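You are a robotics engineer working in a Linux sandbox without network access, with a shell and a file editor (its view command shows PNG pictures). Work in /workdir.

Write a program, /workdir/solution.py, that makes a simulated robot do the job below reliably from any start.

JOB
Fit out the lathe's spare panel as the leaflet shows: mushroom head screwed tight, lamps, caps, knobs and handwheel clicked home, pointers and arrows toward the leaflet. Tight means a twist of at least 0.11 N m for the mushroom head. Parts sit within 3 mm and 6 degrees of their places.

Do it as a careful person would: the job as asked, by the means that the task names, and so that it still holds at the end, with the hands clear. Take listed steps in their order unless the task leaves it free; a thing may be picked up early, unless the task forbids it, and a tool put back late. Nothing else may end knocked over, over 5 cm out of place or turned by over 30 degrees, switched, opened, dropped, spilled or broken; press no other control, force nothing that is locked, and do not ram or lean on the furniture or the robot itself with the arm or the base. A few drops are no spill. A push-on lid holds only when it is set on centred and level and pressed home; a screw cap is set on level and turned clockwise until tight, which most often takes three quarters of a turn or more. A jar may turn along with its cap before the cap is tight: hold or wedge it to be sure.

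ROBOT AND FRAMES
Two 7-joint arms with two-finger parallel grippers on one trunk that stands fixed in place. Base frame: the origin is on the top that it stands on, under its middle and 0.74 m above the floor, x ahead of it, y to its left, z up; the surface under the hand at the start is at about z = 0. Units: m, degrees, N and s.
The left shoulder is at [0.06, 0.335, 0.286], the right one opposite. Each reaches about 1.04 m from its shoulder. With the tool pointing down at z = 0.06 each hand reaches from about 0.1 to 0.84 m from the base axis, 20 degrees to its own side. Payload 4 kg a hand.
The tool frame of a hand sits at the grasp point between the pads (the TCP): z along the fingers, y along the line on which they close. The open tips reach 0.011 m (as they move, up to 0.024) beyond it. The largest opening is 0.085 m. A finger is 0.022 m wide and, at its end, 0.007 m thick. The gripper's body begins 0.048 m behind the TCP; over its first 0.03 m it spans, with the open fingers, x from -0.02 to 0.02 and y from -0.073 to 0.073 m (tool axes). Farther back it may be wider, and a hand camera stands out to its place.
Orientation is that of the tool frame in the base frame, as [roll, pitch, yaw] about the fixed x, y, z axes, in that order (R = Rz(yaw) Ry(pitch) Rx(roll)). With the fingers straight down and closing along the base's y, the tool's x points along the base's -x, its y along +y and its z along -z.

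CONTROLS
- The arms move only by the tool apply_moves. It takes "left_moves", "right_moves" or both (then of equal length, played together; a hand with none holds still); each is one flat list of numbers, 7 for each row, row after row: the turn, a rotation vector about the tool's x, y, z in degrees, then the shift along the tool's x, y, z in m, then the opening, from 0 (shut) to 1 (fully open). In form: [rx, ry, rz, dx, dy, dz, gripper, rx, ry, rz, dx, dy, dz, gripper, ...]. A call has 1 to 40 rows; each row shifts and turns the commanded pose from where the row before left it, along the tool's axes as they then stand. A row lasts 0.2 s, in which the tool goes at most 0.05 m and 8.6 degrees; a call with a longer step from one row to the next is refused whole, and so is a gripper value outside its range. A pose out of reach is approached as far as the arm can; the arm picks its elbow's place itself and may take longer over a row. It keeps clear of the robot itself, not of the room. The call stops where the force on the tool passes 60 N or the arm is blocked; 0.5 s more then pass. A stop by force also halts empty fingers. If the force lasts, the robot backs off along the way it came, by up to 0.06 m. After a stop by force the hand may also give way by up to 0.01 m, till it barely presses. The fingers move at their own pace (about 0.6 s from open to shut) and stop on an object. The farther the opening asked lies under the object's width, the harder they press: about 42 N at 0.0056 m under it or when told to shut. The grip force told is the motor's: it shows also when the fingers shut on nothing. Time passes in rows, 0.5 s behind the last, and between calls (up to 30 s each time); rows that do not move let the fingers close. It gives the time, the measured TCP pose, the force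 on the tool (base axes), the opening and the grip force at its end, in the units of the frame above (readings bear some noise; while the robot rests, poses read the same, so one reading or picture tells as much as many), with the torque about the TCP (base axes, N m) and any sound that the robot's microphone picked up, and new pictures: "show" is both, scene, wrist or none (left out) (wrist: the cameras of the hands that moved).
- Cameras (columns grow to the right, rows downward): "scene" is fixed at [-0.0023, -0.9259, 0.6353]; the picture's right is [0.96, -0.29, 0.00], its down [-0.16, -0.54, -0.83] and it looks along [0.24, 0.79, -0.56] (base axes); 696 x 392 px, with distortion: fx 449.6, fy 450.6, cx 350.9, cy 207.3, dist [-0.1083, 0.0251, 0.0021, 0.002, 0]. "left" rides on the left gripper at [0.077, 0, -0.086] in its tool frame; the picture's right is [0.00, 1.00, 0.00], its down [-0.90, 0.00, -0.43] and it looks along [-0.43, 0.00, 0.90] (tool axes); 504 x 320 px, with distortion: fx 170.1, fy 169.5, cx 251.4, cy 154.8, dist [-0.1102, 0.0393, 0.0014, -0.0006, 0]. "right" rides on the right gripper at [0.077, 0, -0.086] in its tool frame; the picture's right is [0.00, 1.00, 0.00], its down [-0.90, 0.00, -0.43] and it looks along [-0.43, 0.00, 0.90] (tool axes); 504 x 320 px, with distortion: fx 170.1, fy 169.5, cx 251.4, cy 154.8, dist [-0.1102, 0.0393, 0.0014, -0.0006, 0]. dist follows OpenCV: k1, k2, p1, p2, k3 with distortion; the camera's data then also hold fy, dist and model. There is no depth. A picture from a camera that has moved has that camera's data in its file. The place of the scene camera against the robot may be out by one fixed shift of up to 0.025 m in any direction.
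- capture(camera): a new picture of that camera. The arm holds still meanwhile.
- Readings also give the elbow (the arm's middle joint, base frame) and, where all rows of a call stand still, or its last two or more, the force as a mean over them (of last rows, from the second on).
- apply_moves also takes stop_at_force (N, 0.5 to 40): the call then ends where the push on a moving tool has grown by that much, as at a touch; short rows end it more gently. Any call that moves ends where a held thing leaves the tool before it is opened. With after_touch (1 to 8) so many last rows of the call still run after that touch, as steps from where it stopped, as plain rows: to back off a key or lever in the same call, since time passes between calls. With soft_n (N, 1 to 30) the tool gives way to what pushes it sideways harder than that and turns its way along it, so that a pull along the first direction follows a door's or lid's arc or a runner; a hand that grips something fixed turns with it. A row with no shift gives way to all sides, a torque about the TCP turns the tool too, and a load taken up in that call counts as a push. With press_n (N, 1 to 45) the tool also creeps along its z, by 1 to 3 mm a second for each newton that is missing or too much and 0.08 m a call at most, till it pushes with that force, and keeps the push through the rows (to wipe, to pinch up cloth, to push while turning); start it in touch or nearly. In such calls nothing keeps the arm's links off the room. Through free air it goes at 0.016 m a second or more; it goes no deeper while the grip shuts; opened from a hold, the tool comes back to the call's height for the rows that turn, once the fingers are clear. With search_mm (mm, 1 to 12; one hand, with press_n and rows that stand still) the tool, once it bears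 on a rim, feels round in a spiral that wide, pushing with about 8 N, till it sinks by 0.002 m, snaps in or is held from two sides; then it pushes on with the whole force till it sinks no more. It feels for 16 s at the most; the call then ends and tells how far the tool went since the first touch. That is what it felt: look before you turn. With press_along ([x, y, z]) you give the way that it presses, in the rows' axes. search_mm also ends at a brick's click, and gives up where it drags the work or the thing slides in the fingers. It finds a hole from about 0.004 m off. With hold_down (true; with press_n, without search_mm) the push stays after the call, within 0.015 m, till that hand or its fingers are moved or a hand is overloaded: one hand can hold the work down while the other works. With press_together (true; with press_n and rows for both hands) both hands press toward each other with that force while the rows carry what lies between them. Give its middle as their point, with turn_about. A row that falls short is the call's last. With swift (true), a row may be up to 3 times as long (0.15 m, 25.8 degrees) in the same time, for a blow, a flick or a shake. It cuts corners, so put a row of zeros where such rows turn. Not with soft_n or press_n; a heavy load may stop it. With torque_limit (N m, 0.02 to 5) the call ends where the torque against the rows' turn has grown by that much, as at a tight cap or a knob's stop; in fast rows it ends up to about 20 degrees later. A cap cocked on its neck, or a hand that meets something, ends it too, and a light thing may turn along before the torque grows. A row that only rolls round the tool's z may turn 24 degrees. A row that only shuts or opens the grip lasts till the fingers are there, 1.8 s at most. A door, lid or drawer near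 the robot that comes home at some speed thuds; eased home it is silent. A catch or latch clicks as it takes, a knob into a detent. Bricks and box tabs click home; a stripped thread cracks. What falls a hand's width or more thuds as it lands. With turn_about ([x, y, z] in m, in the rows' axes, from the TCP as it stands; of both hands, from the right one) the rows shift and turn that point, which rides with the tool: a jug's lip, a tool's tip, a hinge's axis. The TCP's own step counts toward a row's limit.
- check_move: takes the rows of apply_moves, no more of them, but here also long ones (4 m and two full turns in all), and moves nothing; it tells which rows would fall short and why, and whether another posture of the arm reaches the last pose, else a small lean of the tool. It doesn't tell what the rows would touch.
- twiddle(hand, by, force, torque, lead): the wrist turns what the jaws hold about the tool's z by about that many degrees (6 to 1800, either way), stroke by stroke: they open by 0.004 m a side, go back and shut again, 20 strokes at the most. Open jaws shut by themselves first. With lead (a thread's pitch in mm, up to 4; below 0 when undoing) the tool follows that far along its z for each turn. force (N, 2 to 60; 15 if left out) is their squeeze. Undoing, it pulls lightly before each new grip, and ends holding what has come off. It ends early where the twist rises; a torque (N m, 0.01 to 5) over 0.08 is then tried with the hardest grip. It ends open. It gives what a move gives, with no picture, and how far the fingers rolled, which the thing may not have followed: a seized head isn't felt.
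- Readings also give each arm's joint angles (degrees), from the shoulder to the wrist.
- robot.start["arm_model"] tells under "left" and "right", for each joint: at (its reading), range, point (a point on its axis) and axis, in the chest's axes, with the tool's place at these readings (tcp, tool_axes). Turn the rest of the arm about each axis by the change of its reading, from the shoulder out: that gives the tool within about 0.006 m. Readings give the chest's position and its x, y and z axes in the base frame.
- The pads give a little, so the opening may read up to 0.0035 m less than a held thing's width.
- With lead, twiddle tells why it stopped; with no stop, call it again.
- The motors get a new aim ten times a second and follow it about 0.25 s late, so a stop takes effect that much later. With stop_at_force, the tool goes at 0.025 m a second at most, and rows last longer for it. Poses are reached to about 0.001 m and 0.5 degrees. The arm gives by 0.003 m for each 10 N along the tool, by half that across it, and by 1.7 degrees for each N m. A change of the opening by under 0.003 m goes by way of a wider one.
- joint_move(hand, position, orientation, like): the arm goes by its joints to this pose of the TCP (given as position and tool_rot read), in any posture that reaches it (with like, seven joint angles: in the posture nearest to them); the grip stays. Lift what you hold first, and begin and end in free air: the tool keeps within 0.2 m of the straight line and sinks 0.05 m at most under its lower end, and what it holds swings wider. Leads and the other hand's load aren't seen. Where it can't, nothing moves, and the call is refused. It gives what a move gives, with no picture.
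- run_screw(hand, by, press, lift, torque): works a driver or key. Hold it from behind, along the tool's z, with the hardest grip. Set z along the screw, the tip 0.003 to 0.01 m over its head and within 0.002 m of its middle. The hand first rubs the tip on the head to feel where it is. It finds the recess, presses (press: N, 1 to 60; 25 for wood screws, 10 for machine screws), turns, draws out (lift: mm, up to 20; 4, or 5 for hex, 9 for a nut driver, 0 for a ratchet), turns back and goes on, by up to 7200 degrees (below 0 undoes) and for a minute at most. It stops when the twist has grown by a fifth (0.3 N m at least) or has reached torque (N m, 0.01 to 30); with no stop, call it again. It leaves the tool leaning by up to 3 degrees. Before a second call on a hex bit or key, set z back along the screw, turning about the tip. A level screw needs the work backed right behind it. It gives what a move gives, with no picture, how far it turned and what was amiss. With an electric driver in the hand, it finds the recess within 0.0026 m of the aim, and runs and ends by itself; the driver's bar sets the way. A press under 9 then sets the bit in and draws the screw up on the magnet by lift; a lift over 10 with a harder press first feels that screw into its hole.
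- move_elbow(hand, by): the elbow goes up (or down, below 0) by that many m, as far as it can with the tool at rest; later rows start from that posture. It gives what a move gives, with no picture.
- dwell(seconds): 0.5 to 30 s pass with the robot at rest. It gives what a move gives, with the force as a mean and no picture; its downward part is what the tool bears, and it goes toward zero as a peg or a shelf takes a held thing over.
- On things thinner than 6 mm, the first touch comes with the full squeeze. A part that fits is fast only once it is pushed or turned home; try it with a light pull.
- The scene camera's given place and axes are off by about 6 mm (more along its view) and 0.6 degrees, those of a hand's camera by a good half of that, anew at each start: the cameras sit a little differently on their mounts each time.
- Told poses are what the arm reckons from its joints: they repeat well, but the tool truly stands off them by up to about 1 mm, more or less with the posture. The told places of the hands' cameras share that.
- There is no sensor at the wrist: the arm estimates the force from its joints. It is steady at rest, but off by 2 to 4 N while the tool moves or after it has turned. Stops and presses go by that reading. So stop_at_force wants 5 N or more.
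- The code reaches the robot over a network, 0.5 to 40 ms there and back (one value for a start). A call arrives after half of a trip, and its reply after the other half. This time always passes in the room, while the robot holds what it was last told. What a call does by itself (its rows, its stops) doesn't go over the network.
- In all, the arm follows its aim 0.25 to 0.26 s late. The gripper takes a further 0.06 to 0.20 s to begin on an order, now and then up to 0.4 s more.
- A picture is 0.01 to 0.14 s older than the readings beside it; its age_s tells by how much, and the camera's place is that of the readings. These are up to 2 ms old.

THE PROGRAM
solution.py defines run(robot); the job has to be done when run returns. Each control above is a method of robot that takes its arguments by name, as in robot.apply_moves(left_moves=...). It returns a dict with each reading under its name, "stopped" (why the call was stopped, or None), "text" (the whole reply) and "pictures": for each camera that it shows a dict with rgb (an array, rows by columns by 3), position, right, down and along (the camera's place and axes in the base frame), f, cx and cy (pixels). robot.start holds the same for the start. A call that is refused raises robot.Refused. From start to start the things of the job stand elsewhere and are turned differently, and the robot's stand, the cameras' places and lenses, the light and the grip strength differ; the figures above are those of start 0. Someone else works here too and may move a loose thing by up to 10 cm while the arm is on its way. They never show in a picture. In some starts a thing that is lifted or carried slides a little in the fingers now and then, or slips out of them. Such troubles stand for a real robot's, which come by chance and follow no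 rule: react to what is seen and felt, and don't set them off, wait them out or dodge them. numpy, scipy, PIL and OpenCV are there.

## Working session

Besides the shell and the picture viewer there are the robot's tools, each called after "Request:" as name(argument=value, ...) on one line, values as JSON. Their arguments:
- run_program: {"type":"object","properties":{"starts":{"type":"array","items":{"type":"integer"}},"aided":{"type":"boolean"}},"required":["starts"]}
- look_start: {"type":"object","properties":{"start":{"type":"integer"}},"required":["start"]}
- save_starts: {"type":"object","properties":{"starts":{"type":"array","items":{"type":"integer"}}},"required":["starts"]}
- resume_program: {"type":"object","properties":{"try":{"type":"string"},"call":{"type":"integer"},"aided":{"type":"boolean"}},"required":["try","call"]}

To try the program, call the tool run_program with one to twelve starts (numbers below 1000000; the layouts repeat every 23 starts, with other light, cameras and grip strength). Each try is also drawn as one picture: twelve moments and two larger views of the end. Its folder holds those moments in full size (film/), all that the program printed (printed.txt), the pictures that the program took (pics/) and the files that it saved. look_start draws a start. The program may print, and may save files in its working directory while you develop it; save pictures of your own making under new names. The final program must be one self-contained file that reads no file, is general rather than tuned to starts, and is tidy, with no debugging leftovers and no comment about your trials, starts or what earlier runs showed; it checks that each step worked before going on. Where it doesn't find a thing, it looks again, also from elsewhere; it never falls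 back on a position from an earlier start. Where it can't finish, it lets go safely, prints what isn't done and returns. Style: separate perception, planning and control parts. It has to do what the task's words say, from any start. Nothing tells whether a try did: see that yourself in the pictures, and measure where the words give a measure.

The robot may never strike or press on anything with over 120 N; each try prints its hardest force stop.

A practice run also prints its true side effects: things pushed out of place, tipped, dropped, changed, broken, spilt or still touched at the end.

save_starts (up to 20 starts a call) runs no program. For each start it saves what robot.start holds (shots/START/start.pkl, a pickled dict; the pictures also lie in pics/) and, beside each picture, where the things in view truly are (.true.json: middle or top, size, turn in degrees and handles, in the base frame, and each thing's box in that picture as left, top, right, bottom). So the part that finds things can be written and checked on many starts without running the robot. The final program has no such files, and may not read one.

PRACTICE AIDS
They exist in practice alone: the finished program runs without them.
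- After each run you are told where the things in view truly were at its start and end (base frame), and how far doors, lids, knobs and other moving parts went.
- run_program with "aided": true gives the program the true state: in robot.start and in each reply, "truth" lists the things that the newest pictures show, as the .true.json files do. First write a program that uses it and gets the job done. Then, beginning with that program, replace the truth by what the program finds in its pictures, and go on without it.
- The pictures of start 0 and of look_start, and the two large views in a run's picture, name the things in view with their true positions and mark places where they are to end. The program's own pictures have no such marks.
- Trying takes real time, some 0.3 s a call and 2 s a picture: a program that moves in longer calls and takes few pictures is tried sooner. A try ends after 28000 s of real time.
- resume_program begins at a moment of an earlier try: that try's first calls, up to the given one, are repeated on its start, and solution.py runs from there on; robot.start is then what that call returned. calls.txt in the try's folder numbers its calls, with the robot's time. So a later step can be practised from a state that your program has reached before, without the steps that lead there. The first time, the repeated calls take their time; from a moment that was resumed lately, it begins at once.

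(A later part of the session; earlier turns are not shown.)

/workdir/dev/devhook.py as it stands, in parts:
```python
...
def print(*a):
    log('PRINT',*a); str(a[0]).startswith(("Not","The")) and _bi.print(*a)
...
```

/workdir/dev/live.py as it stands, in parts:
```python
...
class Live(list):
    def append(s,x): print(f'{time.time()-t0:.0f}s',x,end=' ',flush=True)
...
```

Request:
run_program(starts=[252,240,241,242,243,245,246,247,248,249,250,251])

```text
start 252: the program ran to its end; ended at 944 s after 410 calls; force stops 0; side effects: none; picture: runs/029_start252/film.png
truly, at the start (base frame, m): stop collar middle [0.017, 0.206, 0.005], turned -175.0 degrees; scale ring middle [0.079, -0.145, 0.005], turned -122.0 degrees; mushroom head middle [0.31, 0.328, 0.014], turned -45.0 degrees; pilot lamp middle [0.332, 0.108, 0.011], turned 84.0 degrees; button cap middle [0.433, 0.224, 0.015], turned -41.0 degrees; pilot lamp middle [0.104, -0.039, 0.011], turned -74.0 degrees; button cap middle [0.141, 0.165, 0.015], turned -72.0 degrees; mode knob middle [0.176, -0.227, 0.013], turned -116.0 degrees; feed knob middle [0.258, -0.33, 0.013], turned -133.0 degrees; jog key cap middle [0.287, -0.276, 0.008], turned 163.0 degrees; reset key cap middle [0.39, -0.457, 0.008], turned -12.0 degrees; handwheel middle [0.294, -0.405, 0.015], turned -49.0 degrees; leaflet middle [0.484, -0.094, 0.133], turned -84.0 degrees
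truly, at the end (base frame, m): stop collar middle [0.279, 0.058, 0.05], turned 74.0 degrees; scale ring middle [0.225, -0.155, 0.05], turned -103.0 degrees; mushroom head middle [0.279, 0.058, 0.073], turned -93.0 degrees; button cap middle [0.2, 0.062, 0.062], turned -81.0 degrees; button cap middle [0.2, 0.006, 0.062], turned -73.0 degrees; mode knob middle [0.281, -0.018, 0.062], turned -90.0 degrees; feed knob middle [0.281, -0.086, 0.062], turned -90.0 degrees; jog key cap middle [0.2, -0.046, 0.056], turned -91.0 degrees; reset key cap middle [0.2, -0.092, 0.056], turned -91.0 degrees; handwheel middle [0.225, -0.155, 0.072], turned -90.0 degrees
The panel is fitted out.

start 240: the program ran to its end; ended at 828 s after 359 calls; force stops 0; side effects: none; picture: runs/029_start240/film.png
truly, at the start (base frame, m): stop collar middle [0.375, 0.127, 0.005], turned 58.0 degrees; scale ring middle [0.518, -0.369, 0.005], turned 144.0 degrees; mushroom head middle [0.504, 0.265, 0.014], turned 126.0 degrees; pilot lamp middle [0.305, 0.203, 0.011], turned 64.0 degrees; button cap middle [0.427, -0.102, 0.015], turned -103.0 degrees; pilot lamp middle [0.423, 0.052, 0.011], turned -34.0 degrees; button cap middle [0.172, -0.039, 0.015], turned 82.0 degrees; mode knob middle [0.078, -0.246, 0.013], turned -95.0 degrees; feed knob middle [0.162, -0.118, 0.013], turned -178.0 degrees; jog key cap middle [0.086, -0.191, 0.008], turned -87.0 degrees; reset key cap middle [0.223, -0.301, 0.008], turned 162.0 degrees; handwheel middle [0.265, -0.372, 0.015], turned -5.0 degrees; leaflet middle [0.583, -0.059, 0.133], turned -84.0 degrees; notebook middle [0.62, 0.4, 0.007], turned -96.0 degrees
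truly, at the end (base frame, m): stop collar middle [0.329, 0.008, 0.05], turned 48.0 degrees; scale ring middle [0.275, -0.205, 0.05], turned 174.0 degrees; mushroom head middle [0.329, 0.008, 0.073], turned 88.0 degrees; button cap middle [0.25, 0.012, 0.062], turned -73.0 degrees; button cap middle [0.25, -0.044, 0.062], turned 72.0 degrees; mode knob middle [0.331, -0.068, 0.062], turned -90.0 degrees; feed knob middle [0.331, -0.136, 0.062], turned -90.0 degrees; jog key cap middle [0.25, -0.096, 0.056], turned -90.0 degrees; reset key cap middle [0.25, -0.142, 0.056], turned -90.0 degrees; handwheel middle [0.275, -0.205, 0.072], turned -90.0 degrees
The panel is fitted out.

start 241: the program ran to its end; ended at 899 s after 405 calls; force stops 0; side effects: none; picture: runs/029_start241/film.png
truly, at the start (base frame, m): stop collar middle [0.376, 0.408, 0.005], turned 4.0 degrees; scale ring middle [0.352, -0.27, 0.005], turned -33.0 degrees; mushroom head middle [0.395, 0.281, 0.014], turned 29.0 degrees; pilot lamp middle [0.204, 0.272, 0.011], turned 41.0 degrees; button cap middle [0.192, 0.028, 0.015], turned -135.0 degrees; pilot lamp middle [0.161, 0.286, 0.011], turned -158.0 degrees; button cap middle [0.152, 0.178, 0.015], turned 158.0 degrees; mode knob middle [0.226, -0.225, 0.013], turned 86.0 degrees; feed knob middle [0.399, -0.436, 0.013], turned -90.0 degrees; jog key cap middle [0.229, -0.277, 0.008], turned -151.0 degrees; reset key cap middle [0.136, -0.205, 0.008], turned -66.0 degrees; handwheel middle [0.266, -0.344, 0.015], turned -93.0 degrees; notebook middle [0.62, 0.5, 0.007], turned -96.0 degrees; leaflet middle [0.568, -0.057, 0.133], turned -93.0 degrees
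truly, at the end (base frame, m): stop collar middle [0.329, 0.108, 0.05], turned -47.0 degrees; scale ring middle [0.275, -0.105, 0.05], turned -34.0 degrees; mushroom head middle [0.329, 0.108, 0.073], turned 0.0 degrees; button cap middle [0.25, 0.056, 0.062], turned 137.0 degrees; mode knob middle [0.331, 0.032, 0.062], turned -90.0 degrees; jog key cap middle [0.25, 0.004, 0.056], turned -91.0 degrees; reset key cap middle [0.25, -0.042, 0.056], turned -91.0 degrees; handwheel middle [0.275, -0.105, 0.072], turned -90.0 degrees
Setback: the fingers do not have the green button cap
The panel is fitted out.

start 242: the program ran to its end; ended at 908 s after 398 calls; force stops 0; side effects: none; picture: runs/029_start242/film.png
truly, at the start (base frame, m): stop collar middle [0.335, 0.346, 0.005], turned 159.0 degrees; scale ring middle [0.126, -0.228, 0.005], turned 151.0 degrees; mushroom head middle [0.071, 0.236, 0.014], turned 45.0 degrees; pilot lamp middle [0.103, 0.094, 0.011], turned -101.0 degrees; button cap middle [0.139, 0.178, 0.015], turned 171.0 degrees; pilot lamp middle [0.411, 0.367, 0.011], turned 58.0 degrees; button cap middle [0.226, 0.192, 0.015], turned -121.0 degrees; mode knob middle [0.373, -0.189, 0.013], turned -20.0 degrees; feed knob middle [0.291, -0.31, 0.013], turned -112.0 degrees; jog key cap middle [0.226, -0.257, 0.008], turned 78.0 degrees; reset key cap middle [0.151, 0.105, 0.008], turned -15.0 degrees; handwheel middle [0.118, -0.103, 0.015], turned 43.0 degrees; leaflet middle [0.544, 0.103, 0.133], turned -83.0 degrees
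truly, at the end (base frame, m): stop collar middle [0.329, 0.108, 0.05], turned 120.0 degrees; scale ring middle [0.275, -0.105, 0.05], turned 102.0 degrees; mushroom head middle [0.329, 0.108, 0.073], turned 27.0 degrees; button cap middle [0.25, 0.112, 0.062], turned -178.0 degrees; button cap middle [0.25, 0.056, 0.062], turned -130.0 degrees; mode knob middle [0.331, 0.032, 0.062], turned -90.0 degrees; feed knob middle [0.331, -0.036, 0.062], turned -90.0 degrees; jog key cap middle [0.25, 0.004, 0.056], turned -89.0 degrees; reset key cap middle [0.25, -0.042, 0.056], turned -90.0 degrees; handwheel middle [0.275, -0.105, 0.072], turned -90.0 degrees
The panel is fitted out.

start 243: the program ran to its end; ended at 1043 s after 432 calls; force stops 0; side effects: none; picture: runs/029_start243/film.png
truly, at the start (base frame, m): stop collar middle [0.469, 0.044, 0.005], turned 155.0 degrees; scale ring middle [0.131, -0.199, 0.005], turned -151.0 degrees; mushroom head middle [0.093, 0.05, 0.014], turned 123.0 degrees; pilot lamp middle [0.199, -0.077, 0.011], turned -127.0 degrees; button cap middle [0.373, 0.097, 0.015], turned -74.0 degrees; pilot lamp middle [0.388, 0.009, 0.011], turned -129.0 degrees; button cap middle [0.126, 0.18, 0.015], turned 87.0 degrees; mode knob middle [0.203, -0.482, 0.013], turned -125.0 degrees; feed knob middle [0.141, -0.367, 0.013], turned 154.0 degrees; jog key cap middle [0.239, -0.614, 0.008], turned 138.0 degrees; reset key cap middle [0.397, -0.325, 0.008], turned 13.0 degrees; handwheel middle [0.361, -0.423, 0.015], turned -80.0 degrees; leaflet middle [0.557, -0.264, 0.133], turned -88.0 degrees
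truly, at the end (base frame, m): stop collar middle [0.329, -0.092, 0.05], turned 143.0 degrees; scale ring middle [0.276, -0.305, 0.05], turned -172.0 degrees; mushroom head middle [0.329, -0.092, 0.073], turned 64.0 degrees; button cap middle [0.25, -0.088, 0.062], turned -105.0 degrees; button cap middle [0.25, -0.144, 0.062], turned 76.0 degrees; mode knob middle [0.331, -0.168, 0.062], turned -90.0 degrees; feed knob middle [0.331, -0.236, 0.062], turned -90.0 degrees; jog key cap middle [0.25, -0.196, 0.056], turned -91.0 degrees; reset key cap middle [0.25, -0.242, 0.056], turned -89.0 degrees; handwheel middle [0.275, -0.305, 0.072], turned -90.0 degrees
The panel is fitted out.

start 245: the program ran to its end; ended at 1024 s after 475 calls; force stops 0; side effects: none; picture: runs/029_start245/film.png
truly, at the start (base frame, m): stop collar middle [0.467, 0.298, 0.005], turned 118.0 degrees; scale ring middle [0.119, -0.077, 0.005], turned 59.0 degrees; mushroom head middle [0.226, 0.187, 0.014], turned 21.0 degrees; pilot lamp middle [0.399, 0.235, 0.011], turned 161.0 degrees; button cap middle [0.12, 0.055, 0.015], turned -22.0 degrees; pilot lamp middle [0.189, 0.399, 0.011], turned 175.0 degrees; button cap middle [0.311, 0.312, 0.015], turned -35.0 degrees; mode knob middle [0.247, -0.305, 0.013], turned -117.0 degrees; feed knob middle [0.106, -0.175, 0.013], turned 14.0 degrees; jog key cap middle [0.296, -0.227, 0.008], turned -60.0 degrees; reset key cap middle [0.414, -0.234, 0.008], turned 162.0 degrees; handwheel middle [0.415, -0.353, 0.015], turned 81.0 degrees; leaflet middle [0.577, -0.046, 0.133], turned -84.0 degrees; notebook middle [0.62, 0.5, 0.007], turned -96.0 degrees
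truly, at the end (base frame, m): stop collar middle [0.329, 0.108, 0.05], turned 78.0 degrees; scale ring middle [0.275, -0.105, 0.05], turned 79.0 degrees; mushroom head middle [0.329, 0.108, 0.073], turned 12.0 degrees; button cap middle [0.25, 0.112, 0.062], turned -32.0 degrees; button cap middle [0.25, 0.056, 0.062], turned -44.0 degrees; mode knob middle [0.331, 0.032, 0.062], turned -90.0 degrees; feed knob middle [0.331, -0.036, 0.062], turned -90.0 degrees; jog key cap middle [0.25, 0.004, 0.056], turned -90.0 degrees; reset key cap middle [0.25, -0.042, 0.056], turned -90.0 degrees; handwheel middle [0.275, -0.105, 0.072], turned -91.0 degrees
Setback: the fingers do not have the pilot lamp
The panel is fitted out.

start 246: the program ran to its end; ended at 800 s after 366 calls; force stops 0; side effects: none; picture: runs/029_start246/film.png
truly, at the start (base frame, m): stop collar middle [0.852, -0.177, 0.005], turned -162.0 degrees; scale ring middle [0.35, -0.082, 0.005], turned -97.0 degrees; mushroom head middle [0.847, -0.007, 0.014], turned 38.0 degrees; pilot lamp middle [0.71, 0.263, 0.011], turned 161.0 degrees; button cap middle [0.735, 0.164, 0.015], turned 143.0 degrees; pilot lamp middle [0.598, 0.163, 0.011], turned 144.0 degrees; button cap middle [0.654, 0.105, 0.015], turned -108.0 degrees; mode knob middle [0.392, 0.134, 0.013], turned -166.0 degrees; feed knob middle [0.52, 0.191, 0.013], turned -4.0 degrees; jog key cap middle [0.35, 0.067, 0.008], turned -144.0 degrees; reset key cap middle [0.541, 0.117, 0.008], turned 113.0 degrees; handwheel middle [0.173, -0.054, 0.015], turned 60.0 degrees; leaflet middle [0.565, -0.285, 0.133], turned 167.0 degrees
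truly, at the end (base frame, m): stop collar middle [0.658, -0.029, 0.05], turned -141.0 degrees; scale ring middle [0.445, 0.025, 0.05], turned -97.0 degrees; mushroom head middle [0.658, -0.029, 0.073], turned 49.0 degrees; button cap middle [0.662, 0.05, 0.062], turned 124.0 degrees; button cap middle [0.606, 0.05, 0.062], turned -48.0 degrees; mode knob middle [0.582, -0.031, 0.062], turned -180.0 degrees; feed knob middle [0.514, -0.031, 0.062], turned -180.0 degrees; jog key cap middle [0.554, 0.05, 0.056], turned 180.0 degrees; reset key cap middle [0.508, 0.05, 0.056], turned 180.0 degrees; handwheel middle [0.445, 0.025, 0.072], turned 180.0 degrees; leaflet middle [0.565, -0.285, 0.133], turned 167.0 degrees
The panel is fitted out.

start 247: the program ran to its end; ended at 922 s after 407 calls; force stops 0; side effects: none; picture: runs/029_start247/film.png
truly, at the start (base frame, m): stop collar middle [0.068, 0.141, 0.005], turned -12.0 degrees; scale ring middle [0.157, -0.324, 0.005], turned 86.0 degrees; mushroom head middle [0.115, 0.224, 0.014], turned 75.0 degrees; pilot lamp middle [0.348, 0.164, 0.011], turned -50.0 degrees; button cap middle [0.134, -0.039, 0.015], turned -96.0 degrees; pilot lamp middle [0.257, 0.39, 0.011], turned 95.0 degrees; button cap middle [0.292, 0.223, 0.015], turned -145.0 degrees; mode knob middle [0.511, -0.249, 0.013], turned 29.0 degrees; feed knob middle [0.091, -0.181, 0.013], turned 121.0 degrees; jog key cap middle [0.203, -0.23, 0.008], turned 145.0 degrees; reset key cap middle [0.183, 0.017, 0.008], turned 109.0 degrees; handwheel middle [0.376, -0.325, 0.015], turned 86.0 degrees; leaflet middle [0.57, 0.076, 0.133], turned -82.0 degrees
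truly, at the end (base frame, m): stop collar middle [0.329, 0.108, 0.05], turned -42.0 degrees; scale ring middle [0.275, -0.105, 0.05], turned 94.0 degrees; mushroom head middle [0.329, 0.108, 0.073], turned 128.0 degrees; button cap middle [0.25, 0.112, 0.062], turned -135.0 degrees; button cap middle [0.25, 0.056, 0.062], turned -154.0 degrees; mode knob middle [0.331, 0.032, 0.062], turned -90.0 degrees; feed knob middle [0.331, -0.036, 0.062], turned -90.0 degrees; jog key cap middle [0.25, 0.004, 0.056], turned -90.0 degrees; reset key cap middle [0.25, -0.042, 0.056], turned -90.0 degrees; handwheel middle [0.275, -0.105, 0.072], turned -90.0 degrees
Setback: the fingers do not have the scale ring
The panel is fitted out.

start 248: the program ran to its end; ended at 840 s after 372 calls; force stops 0; side effects: none; picture: runs/029_start248/film.png
truly, at the start (base frame, m): stop collar middle [0.305, 0.231, 0.005], turned -68.0 degrees; scale ring middle [0.474, -0.288, 0.005], turned 27.0 degrees; mushroom head middle [-0.012, 0.182, 0.014], turned 53.0 degrees; pilot lamp middle [0.233, 0.21, 0.011], turned -24.0 degrees; button cap middle [0.062, 0.191, 0.015], turned -162.0 degrees; pilot lamp middle [0.424, 0.288, 0.011], turned -85.0 degrees; button cap middle [0.279, 0.364, 0.015], turned -100.0 degrees; mode knob middle [0.318, 0.052, 0.013], turned 13.0 degrees; feed knob middle [0.324, -0.091, 0.013], turned 49.0 degrees; jog key cap middle [0.244, -0.389, 0.008], turned -87.0 degrees; reset key cap middle [0.16, -0.238, 0.008], turned 19.0 degrees; handwheel middle [0.161, -0.349, 0.015], turned 11.0 degrees; leaflet middle [0.476, -0.003, 0.133], turned -94.0 degrees; notebook middle [0.52, 0.5, 0.007], turned -96.0 degrees
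truly, at the end (base frame, m): stop collar middle [0.228, 0.108, 0.05], turned -70.0 degrees; scale ring middle [0.175, -0.105, 0.05], turned 127.0 degrees; mushroom head middle [0.229, 0.108, 0.073], turned 4.0 degrees; button cap middle [0.15, 0.112, 0.062], turned -102.0 degrees; button cap middle [0.15, 0.056, 0.062], turned -90.0 degrees; mode knob middle [0.231, 0.032, 0.062], turned -90.0 degrees; feed knob middle [0.231, -0.036, 0.062], turned -90.0 degrees; jog key cap middle [0.15, 0.004, 0.056], turned -90.0 degrees; reset key cap middle [0.15, -0.042, 0.056], turned -90.0 degrees; handwheel middle [0.175, -0.105, 0.072], turned -90.0 degrees
The panel is fitted out.

start 249: the program ran to its end; ended at 957 s after 434 calls; force stops 0; side effects: none; picture: runs/029_start249/film.png
truly, at the start (base frame, m): stop collar middle [0.12, 0.202, 0.005], turned 29.0 degrees; scale ring middle [0.284, -0.638, 0.005], turned 171.0 degrees; mushroom head middle [0.449, 0.18, 0.014], turned -147.0 degrees; pilot lamp middle [0.351, 0.225, 0.011], turned -114.0 degrees; button cap middle [0.173, -0.243, 0.015], turned 151.0 degrees; pilot lamp middle [0.184, -0.052, 0.011], turned -104.0 degrees; button cap middle [0.324, 0.03, 0.015], turned 29.0 degrees; mode knob middle [0.157, -0.399, 0.013], turned -35.0 degrees; feed knob middle [0.421, -0.506, 0.013], turned -7.0 degrees; jog key cap middle [0.141, -0.317, 0.008], turned -57.0 degrees; reset key cap middle [0.112, -0.264, 0.008], turned 131.0 degrees; handwheel middle [0.349, -0.425, 0.015], turned -128.0 degrees; leaflet middle [0.555, -0.132, 0.133], turned -104.0 degrees; notebook middle [0.62, 0.3, 0.007], turned -96.0 degrees
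truly, at the end (base frame, m): stop collar middle [0.329, -0.092, 0.05], turned 19.0 degrees; scale ring middle [0.275, -0.305, 0.05], turned -128.0 degrees; mushroom head middle [0.329, -0.092, 0.073], turned -153.0 degrees; button cap middle [0.25, -0.088, 0.062], turned 141.0 degrees; button cap middle [0.25, -0.144, 0.062], turned 9.0 degrees; mode knob middle [0.331, -0.168, 0.062], turned -90.0 degrees; feed knob middle [0.331, -0.236, 0.062], turned -90.0 degrees; jog key cap middle [0.25, -0.196, 0.056], turned -91.0 degrees; reset key cap middle [0.25, -0.242, 0.056], turned -90.0 degrees; handwheel middle [0.275, -0.305, 0.072], turned -90.0 degrees
Setback: the fingers met something beside the pilot lamp
The panel is fitted out.

start 250: the program ran to its end; ended at 788 s after 366 calls; force stops 0; side effects: none; picture: runs/029_start250/film.png
truly, at the start (base frame, m): stop collar middle [0.173, 0.014, 0.005], turned -35.0 degrees; scale ring middle [0.321, -0.373, 0.005], turned 0.0 degrees; mushroom head middle [0.287, 0.122, 0.014], turned -164.0 degrees; pilot lamp middle [0.286, 0.175, 0.011], turned -133.0 degrees; button cap middle [0.118, 0.233, 0.015], turned -15.0 degrees; pilot lamp middle [0.349, 0.06, 0.011], turned -43.0 degrees; button cap middle [0.186, 0.276, 0.015], turned -23.0 degrees; mode knob middle [0.289, -0.445, 0.013], turned -61.0 degrees; feed knob middle [0.233, -0.433, 0.013], turned 177.0 degrees; jog key cap middle [0.148, -0.439, 0.008], turned -87.0 degrees; reset key cap middle [0.435, -0.408, 0.008], turned -32.0 degrees; handwheel middle [0.192, -0.543, 0.015], turned 170.0 degrees; leaflet middle [0.538, -0.087, 0.133], turned -79.0 degrees
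truly, at the end (base frame, m): stop collar middle [0.329, 0.008, 0.05], turned -5.0 degrees; scale ring middle [0.275, -0.205, 0.05], turned 39.0 degrees; mushroom head middle [0.329, 0.008, 0.073], turned -172.0 degrees; button cap middle [0.25, 0.012, 0.062], turned 45.0 degrees; button cap middle [0.25, -0.044, 0.062], turned -44.0 degrees; mode knob middle [0.331, -0.068, 0.062], turned -90.0 degrees; feed knob middle [0.331, -0.136, 0.062], turned -90.0 degrees; jog key cap middle [0.25, -0.096, 0.056], turned -90.0 degrees; reset key cap middle [0.25, -0.142, 0.056], turned -90.0 degrees; handwheel middle [0.275, -0.205, 0.072], turned -91.0 degrees
The panel is fitted out.

start 251: the program ran to its end; ended at 872 s after 402 calls; force stops 0; side effects: none; picture: runs/029_start251/film.png
truly, at the start (base frame, m): stop collar middle [0.357, 0.228, 0.005], turned -175.0 degrees; scale ring middle [0.134, -0.449, 0.005], turned 151.0 degrees; mushroom head middle [0.126, 0.023, 0.014], turned 68.0 degrees; pilot lamp middle [0.558, 0.127, 0.011], turned 38.0 degrees; button cap middle [0.213, -0.006, 0.015], turned -173.0 degrees; pilot lamp middle [0.429, 0.161, 0.011], turned 89.0 degrees; button cap middle [0.357, -0.009, 0.015], turned -111.0 degrees; mode knob middle [0.407, -0.316, 0.013], turned -156.0 degrees; feed knob middle [0.381, -0.586, 0.013], turned -153.0 degrees; jog key cap middle [0.16, -0.146, 0.008], turned 73.0 degrees; reset key cap middle [0.157, -0.279, 0.008], turned -98.0 degrees; handwheel middle [0.213, -0.554, 0.015], turned 169.0 degrees; notebook middle [0.62, 0.3, 0.007], turned -96.0 degrees; leaflet middle [0.58, -0.153, 0.133], turned -97.0 degrees
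truly, at the end (base frame, m): stop collar middle [0.329, -0.092, 0.05], turned 165.0 degrees; scale ring middle [0.276, -0.305, 0.05], turned -138.0 degrees; mushroom head middle [0.329, -0.092, 0.073], turned -50.0 degrees; button cap middle [0.25, -0.088, 0.062], turned -173.0 degrees; button cap middle [0.25, -0.144, 0.062], turned -131.0 degrees; mode knob middle [0.331, -0.168, 0.062], turned -90.0 degrees; feed knob middle [0.331, -0.236, 0.062], turned -90.0 degrees; jog key cap middle [0.25, -0.196, 0.056], turned -90.0 degrees; reset key cap middle [0.25, -0.242, 0.056], turned -89.0 degrees; handwheel middle [0.275, -0.305, 0.072], turned -89.0 degrees
The panel is fitted out.
```

View /workdir/runs/029_start241/film.png

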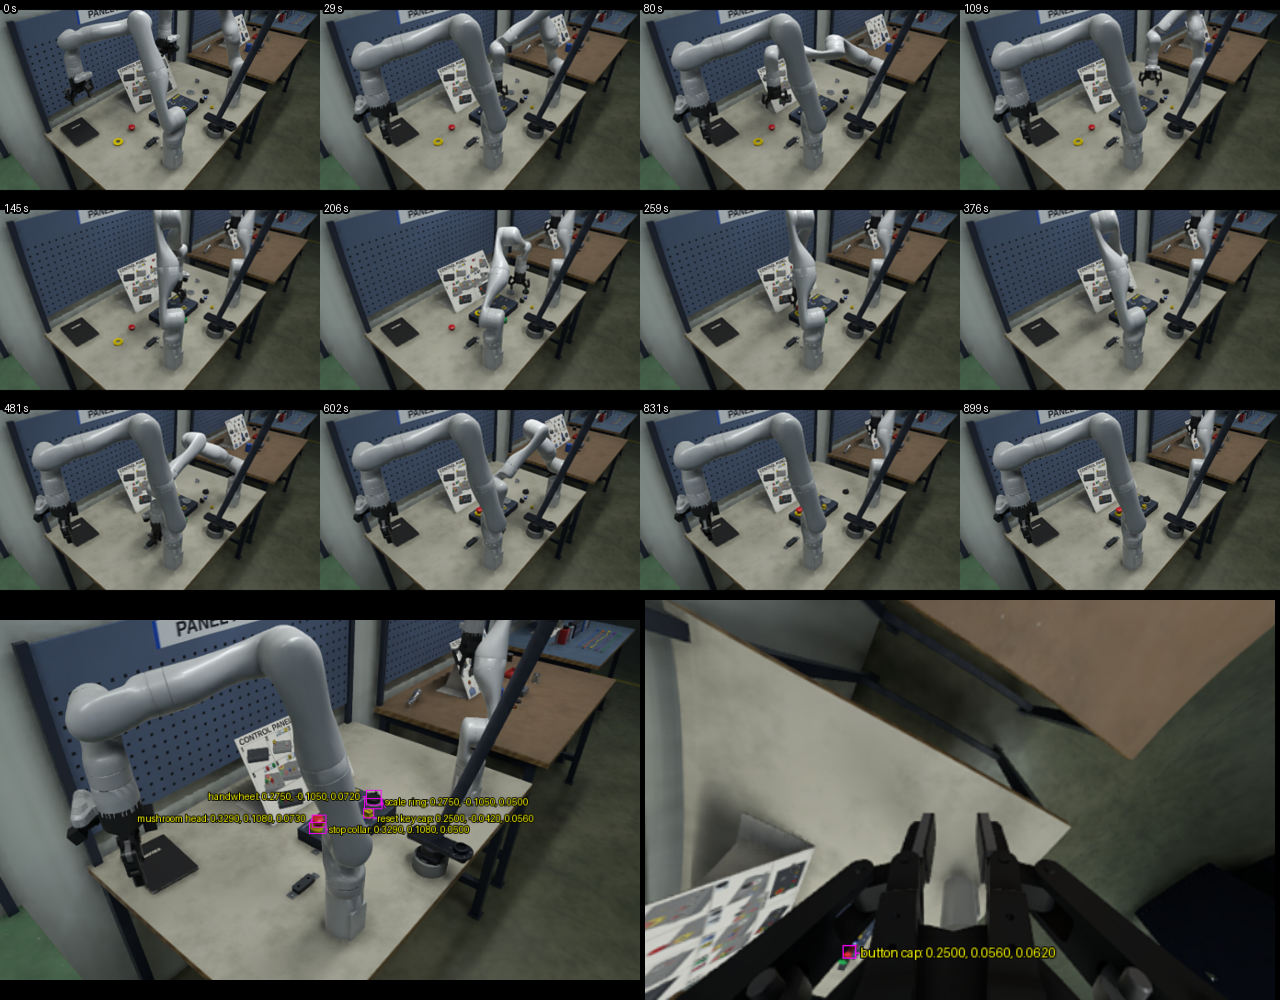

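```bash
cd /workdir && ls runs/029_start241 runs/029_start241/film && ls runs/029_start241/pics | tail -8 && cat runs/029_start241/printed.txt && tail -30 runs/029_start241/calls.txt | cut -c1-260
```

```text
runs/029_start241:
calls.txt
film
film.png
pics
printed.txt
solution.py

runs/029_start241/film:
00_0s.png
01_29s.png
02_80s.png
03_109s.png
04_145s.png
05_206s.png
06_259s.png
07_376s.png
08_481s.png
09_602s.png
10_831s.png
11_899s.png
431_left.json
431_left.png
438_left.json
438_left.png
444_left.json
444_left.png
451_left.json
451_left.png
Setback: the fingers do not have the green button cap
The panel is fitted out.
376 831.1 s joint_move
377 831.2 s check_move
378 840.4 s apply_moves
379 843.9 s apply_moves
380 843.9 s capture
381 846.9 s check_move
382 850.4 s apply_moves
383 850.4 s capture
384 860.4 s apply_moves
385 860.5 s check_move
386 863.8 s apply_moves
387 865.3 s apply_moves
388 868.0 s apply_moves
389 869.5 s apply_moves
390 869.5 s capture
391 871.7 s apply_moves
392 871.8 s check_move
393 875.3 s apply_moves
394 877.2 s apply_moves
395 877.2 s capture
396 878.6 s apply_moves
397 880.3 s apply_moves
398 882.2 s apply_moves
399 884.3 s apply_moves
400 886.2 s apply_moves
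401 888.3 s apply_moves
402 888.3 s capture
403 888.9 s check_move
404 897.5 s apply_moves
405 899.0 s apply_moves
```

```bash
cd /workdir && cat > /tmp/mont.py <<'EOF'
import glob, json, numpy as np, cv2
S={252:(0.225,-0.155,0),240:(0.275,-0.205,0),241:(0.275,-0.105,0),242:(0.275,-0.105,0),243:(0.275,-0.305,0),245:(0.275,-0.105,0),246:(0.445,0.025,-90),247:(0.275,-0.105,0),248:(0.175,-0.105,0),249:(0.275,-0.305,0),250:(0.275,-0.205,0),251:(0.275,-0.305,0)}
tiles=[]
for s in S:
    f=sorted(glob.glob(f'runs/029_start{s}/pics/*.png'))[-1]
    im=cv2.imread(f)
    im=np.clip((im/255.)**0.7*255,0,255).astype(np.uint8)
    cv2.putText(im,str(s),(5,20),0,0.7,(0,255,255),2)
    tiles.append(im)
rows=[np.hstack(tiles[i:i+3]) for i in range(0,12,3)]
cv2.imwrite('v/end029.png',np.vstack(rows))
fs=sorted(glob.glob('runs/029_start241/pics/*.png'))[-3:]
ims=[cv2.resize(np.clip((cv2.imread(f)/255.)**0.7*255,0,255).astype(np.uint8),None,fx=2.5,fy=2.5,interpolation=cv2.INTER_CUBIC) for f in (fs[0],fs[-1])]
cv2.imwrite('v/end241.png',np.vstack(ims))
EOF
python /tmp/mont.py
```

```text
(no output)
```

View /workdir/v/end029.png

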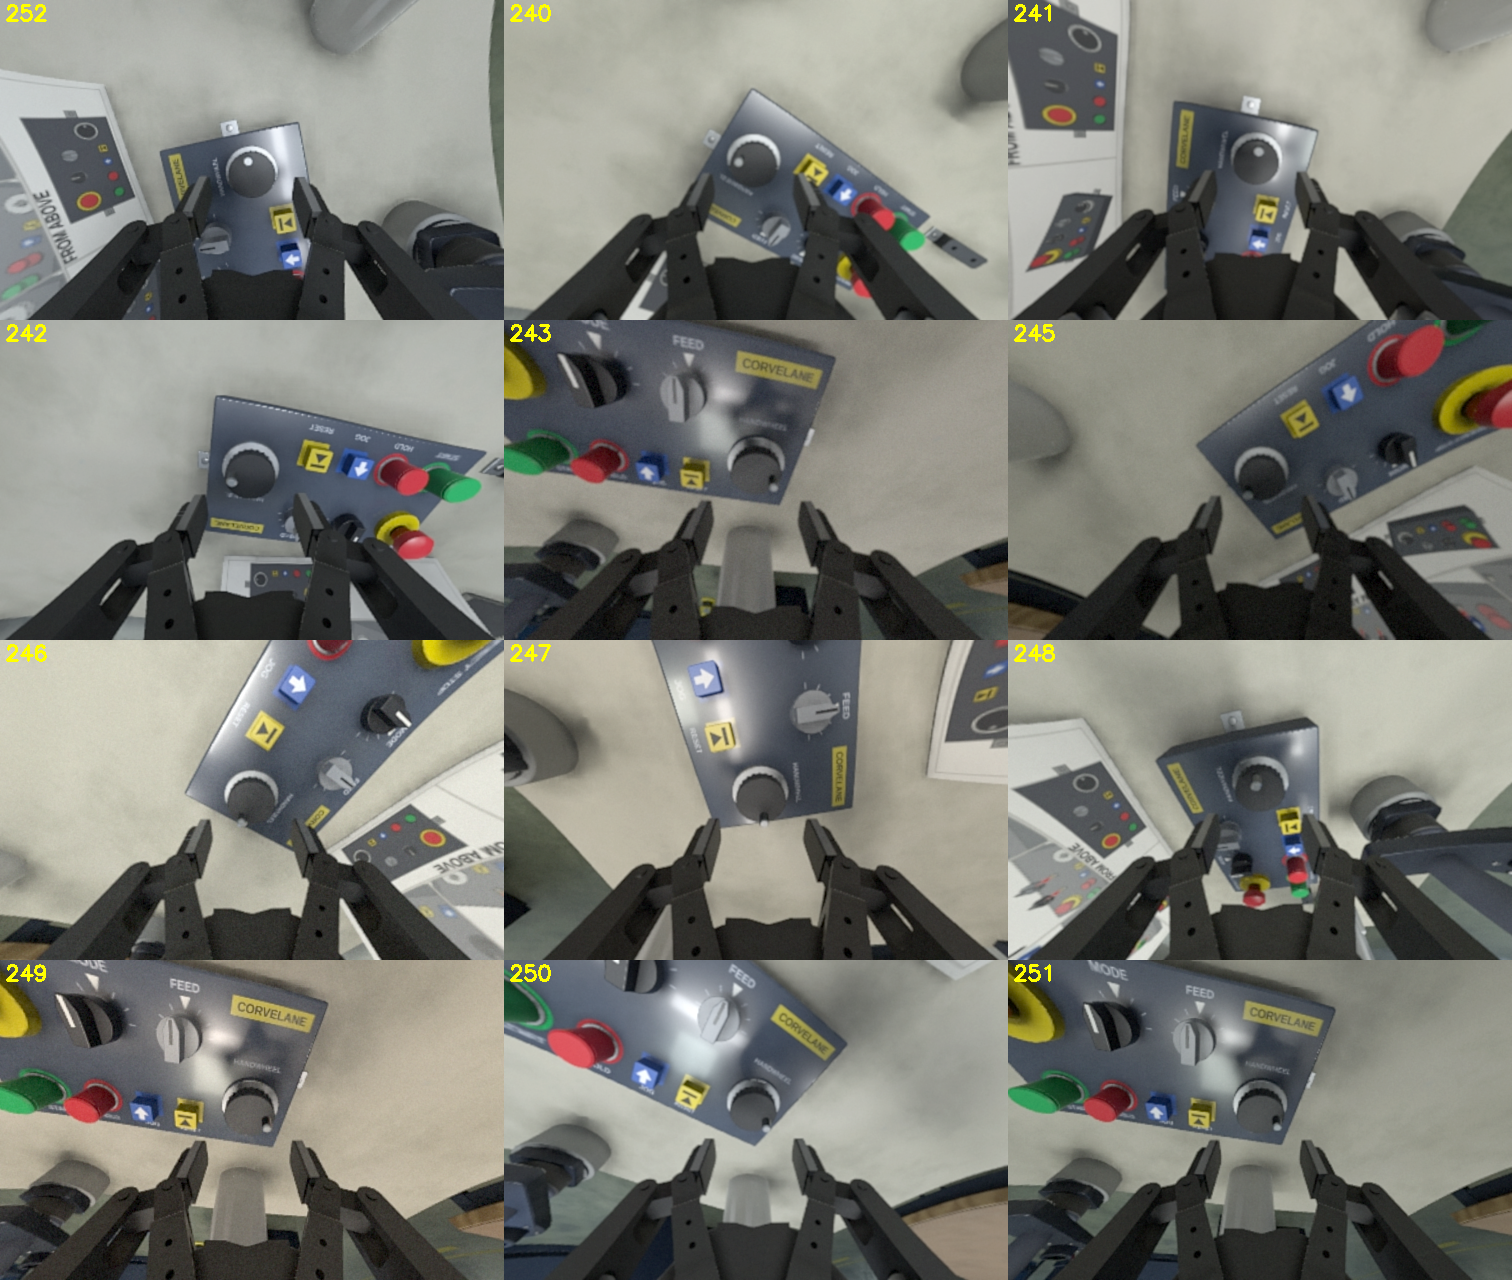

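View /workdir/v/end241.png

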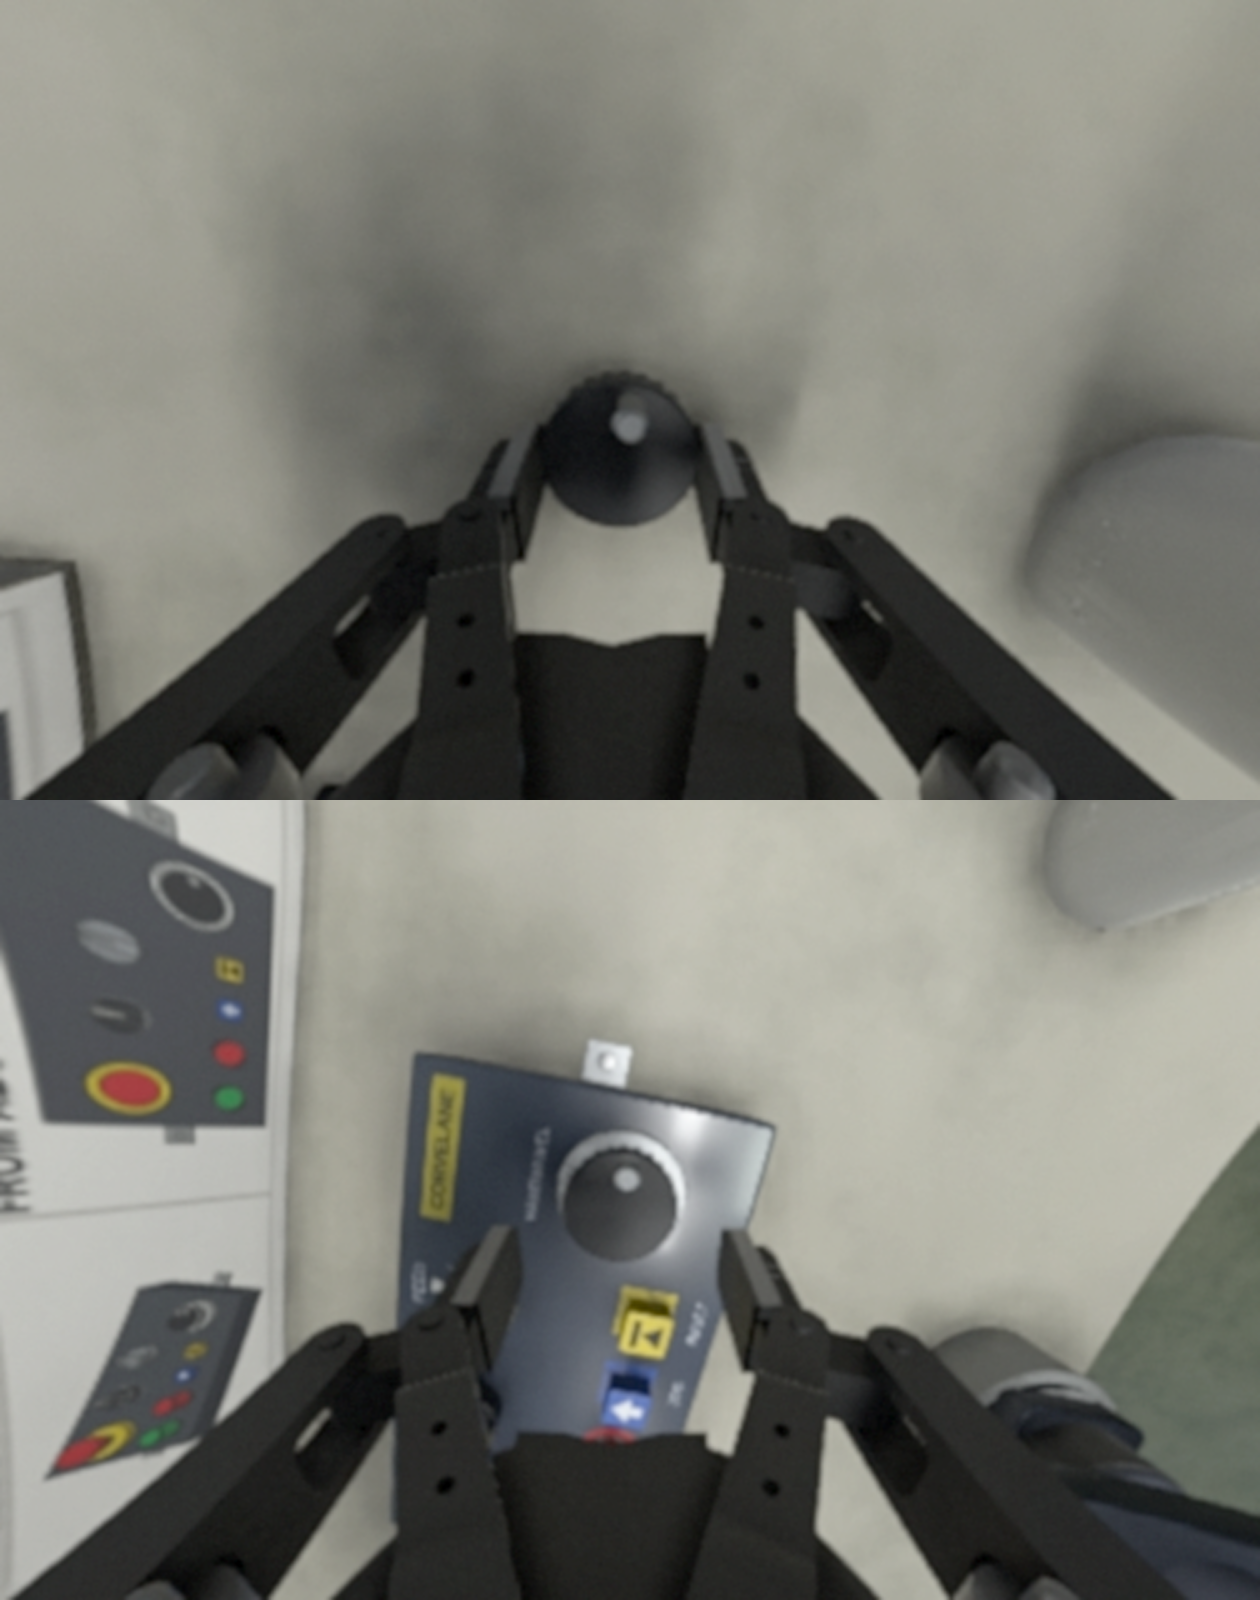

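```bash
cd /workdir && cat > /tmp/mont2.py <<'EOF'
import glob, json, numpy as np, cv2, sys, os
def sheet(s, lo, hi, out, cols=5, scale=0.7):
    fs=sorted(glob.glob(f'runs/029_start{s}/pics/*.png'))[lo:hi]
    tiles=[]
    for f in fs:
        im=np.clip((cv2.imread(f)/255.)**0.7*255,0,255).astype(np.uint8)
        im=cv2.resize(im,(int(504*scale),int(320*scale)),interpolation=cv2.INTER_AREA)
        cv2.putText(im,os.path.basename(f)[:-4],(3,14),0,0.45,(0,255,255),1)
        tiles.append(im)
    while len(tiles)%cols: tiles.append(np.zeros_like(tiles[0]))
    cv2.imwrite(out,np.vstack([np.hstack(tiles[i:i+cols]) for i in range(0,len(tiles),cols)]))
if __name__=='__main__':
    sheet(241,-24,None,'v/s241.png',4,0.9)
    for s in (241,245,247,249): print(s,len(glob.glob(f'runs/029_start{s}/pics/*.png')))
EOF
python /tmp/mont2.py
```

```text
241 76
245 89
247 75
249 85
```

View /workdir/v/s241.png

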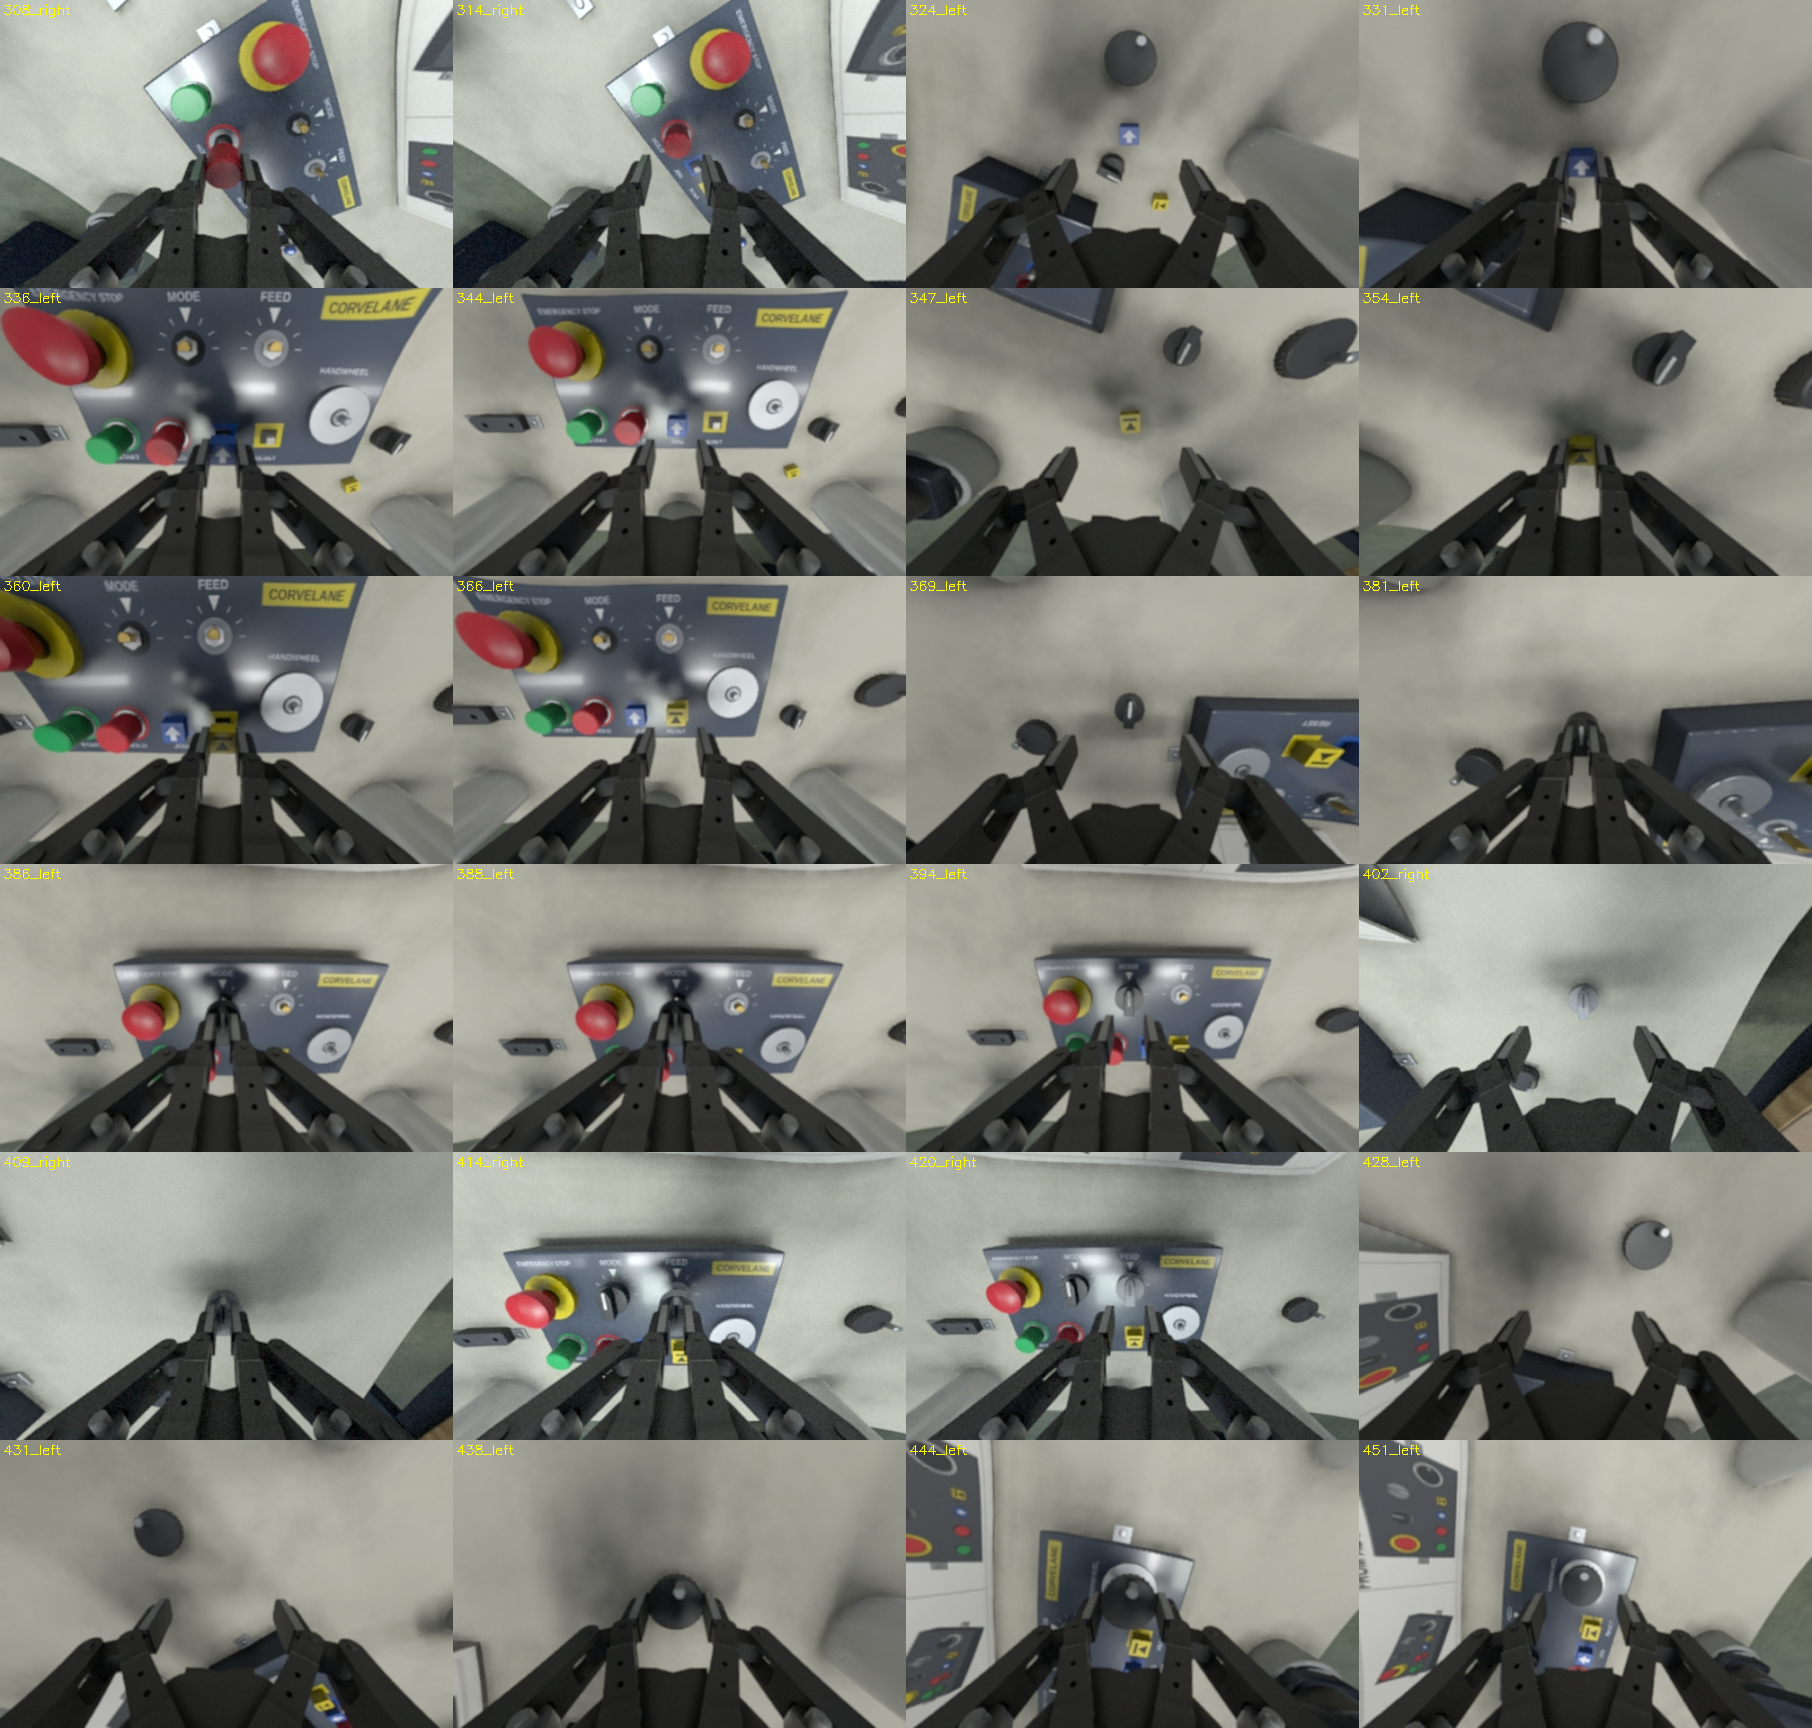

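```bash
cd /workdir && cat > /tmp/m3.py <<'EOF'
import sys; sys.path.insert(0,'/tmp')
from mont2 import sheet
sheet(241,36,52,'v/a241.png',4,0.85)
sheet(245,24,54,'v/a245.png',5,0.72)
sheet(247,12,37,'v/a247.png',5,0.72)
sheet(249,24,54,'v/a249.png',5,0.72)
EOF
python /tmp/m3.py
```

```text
(no output)
```

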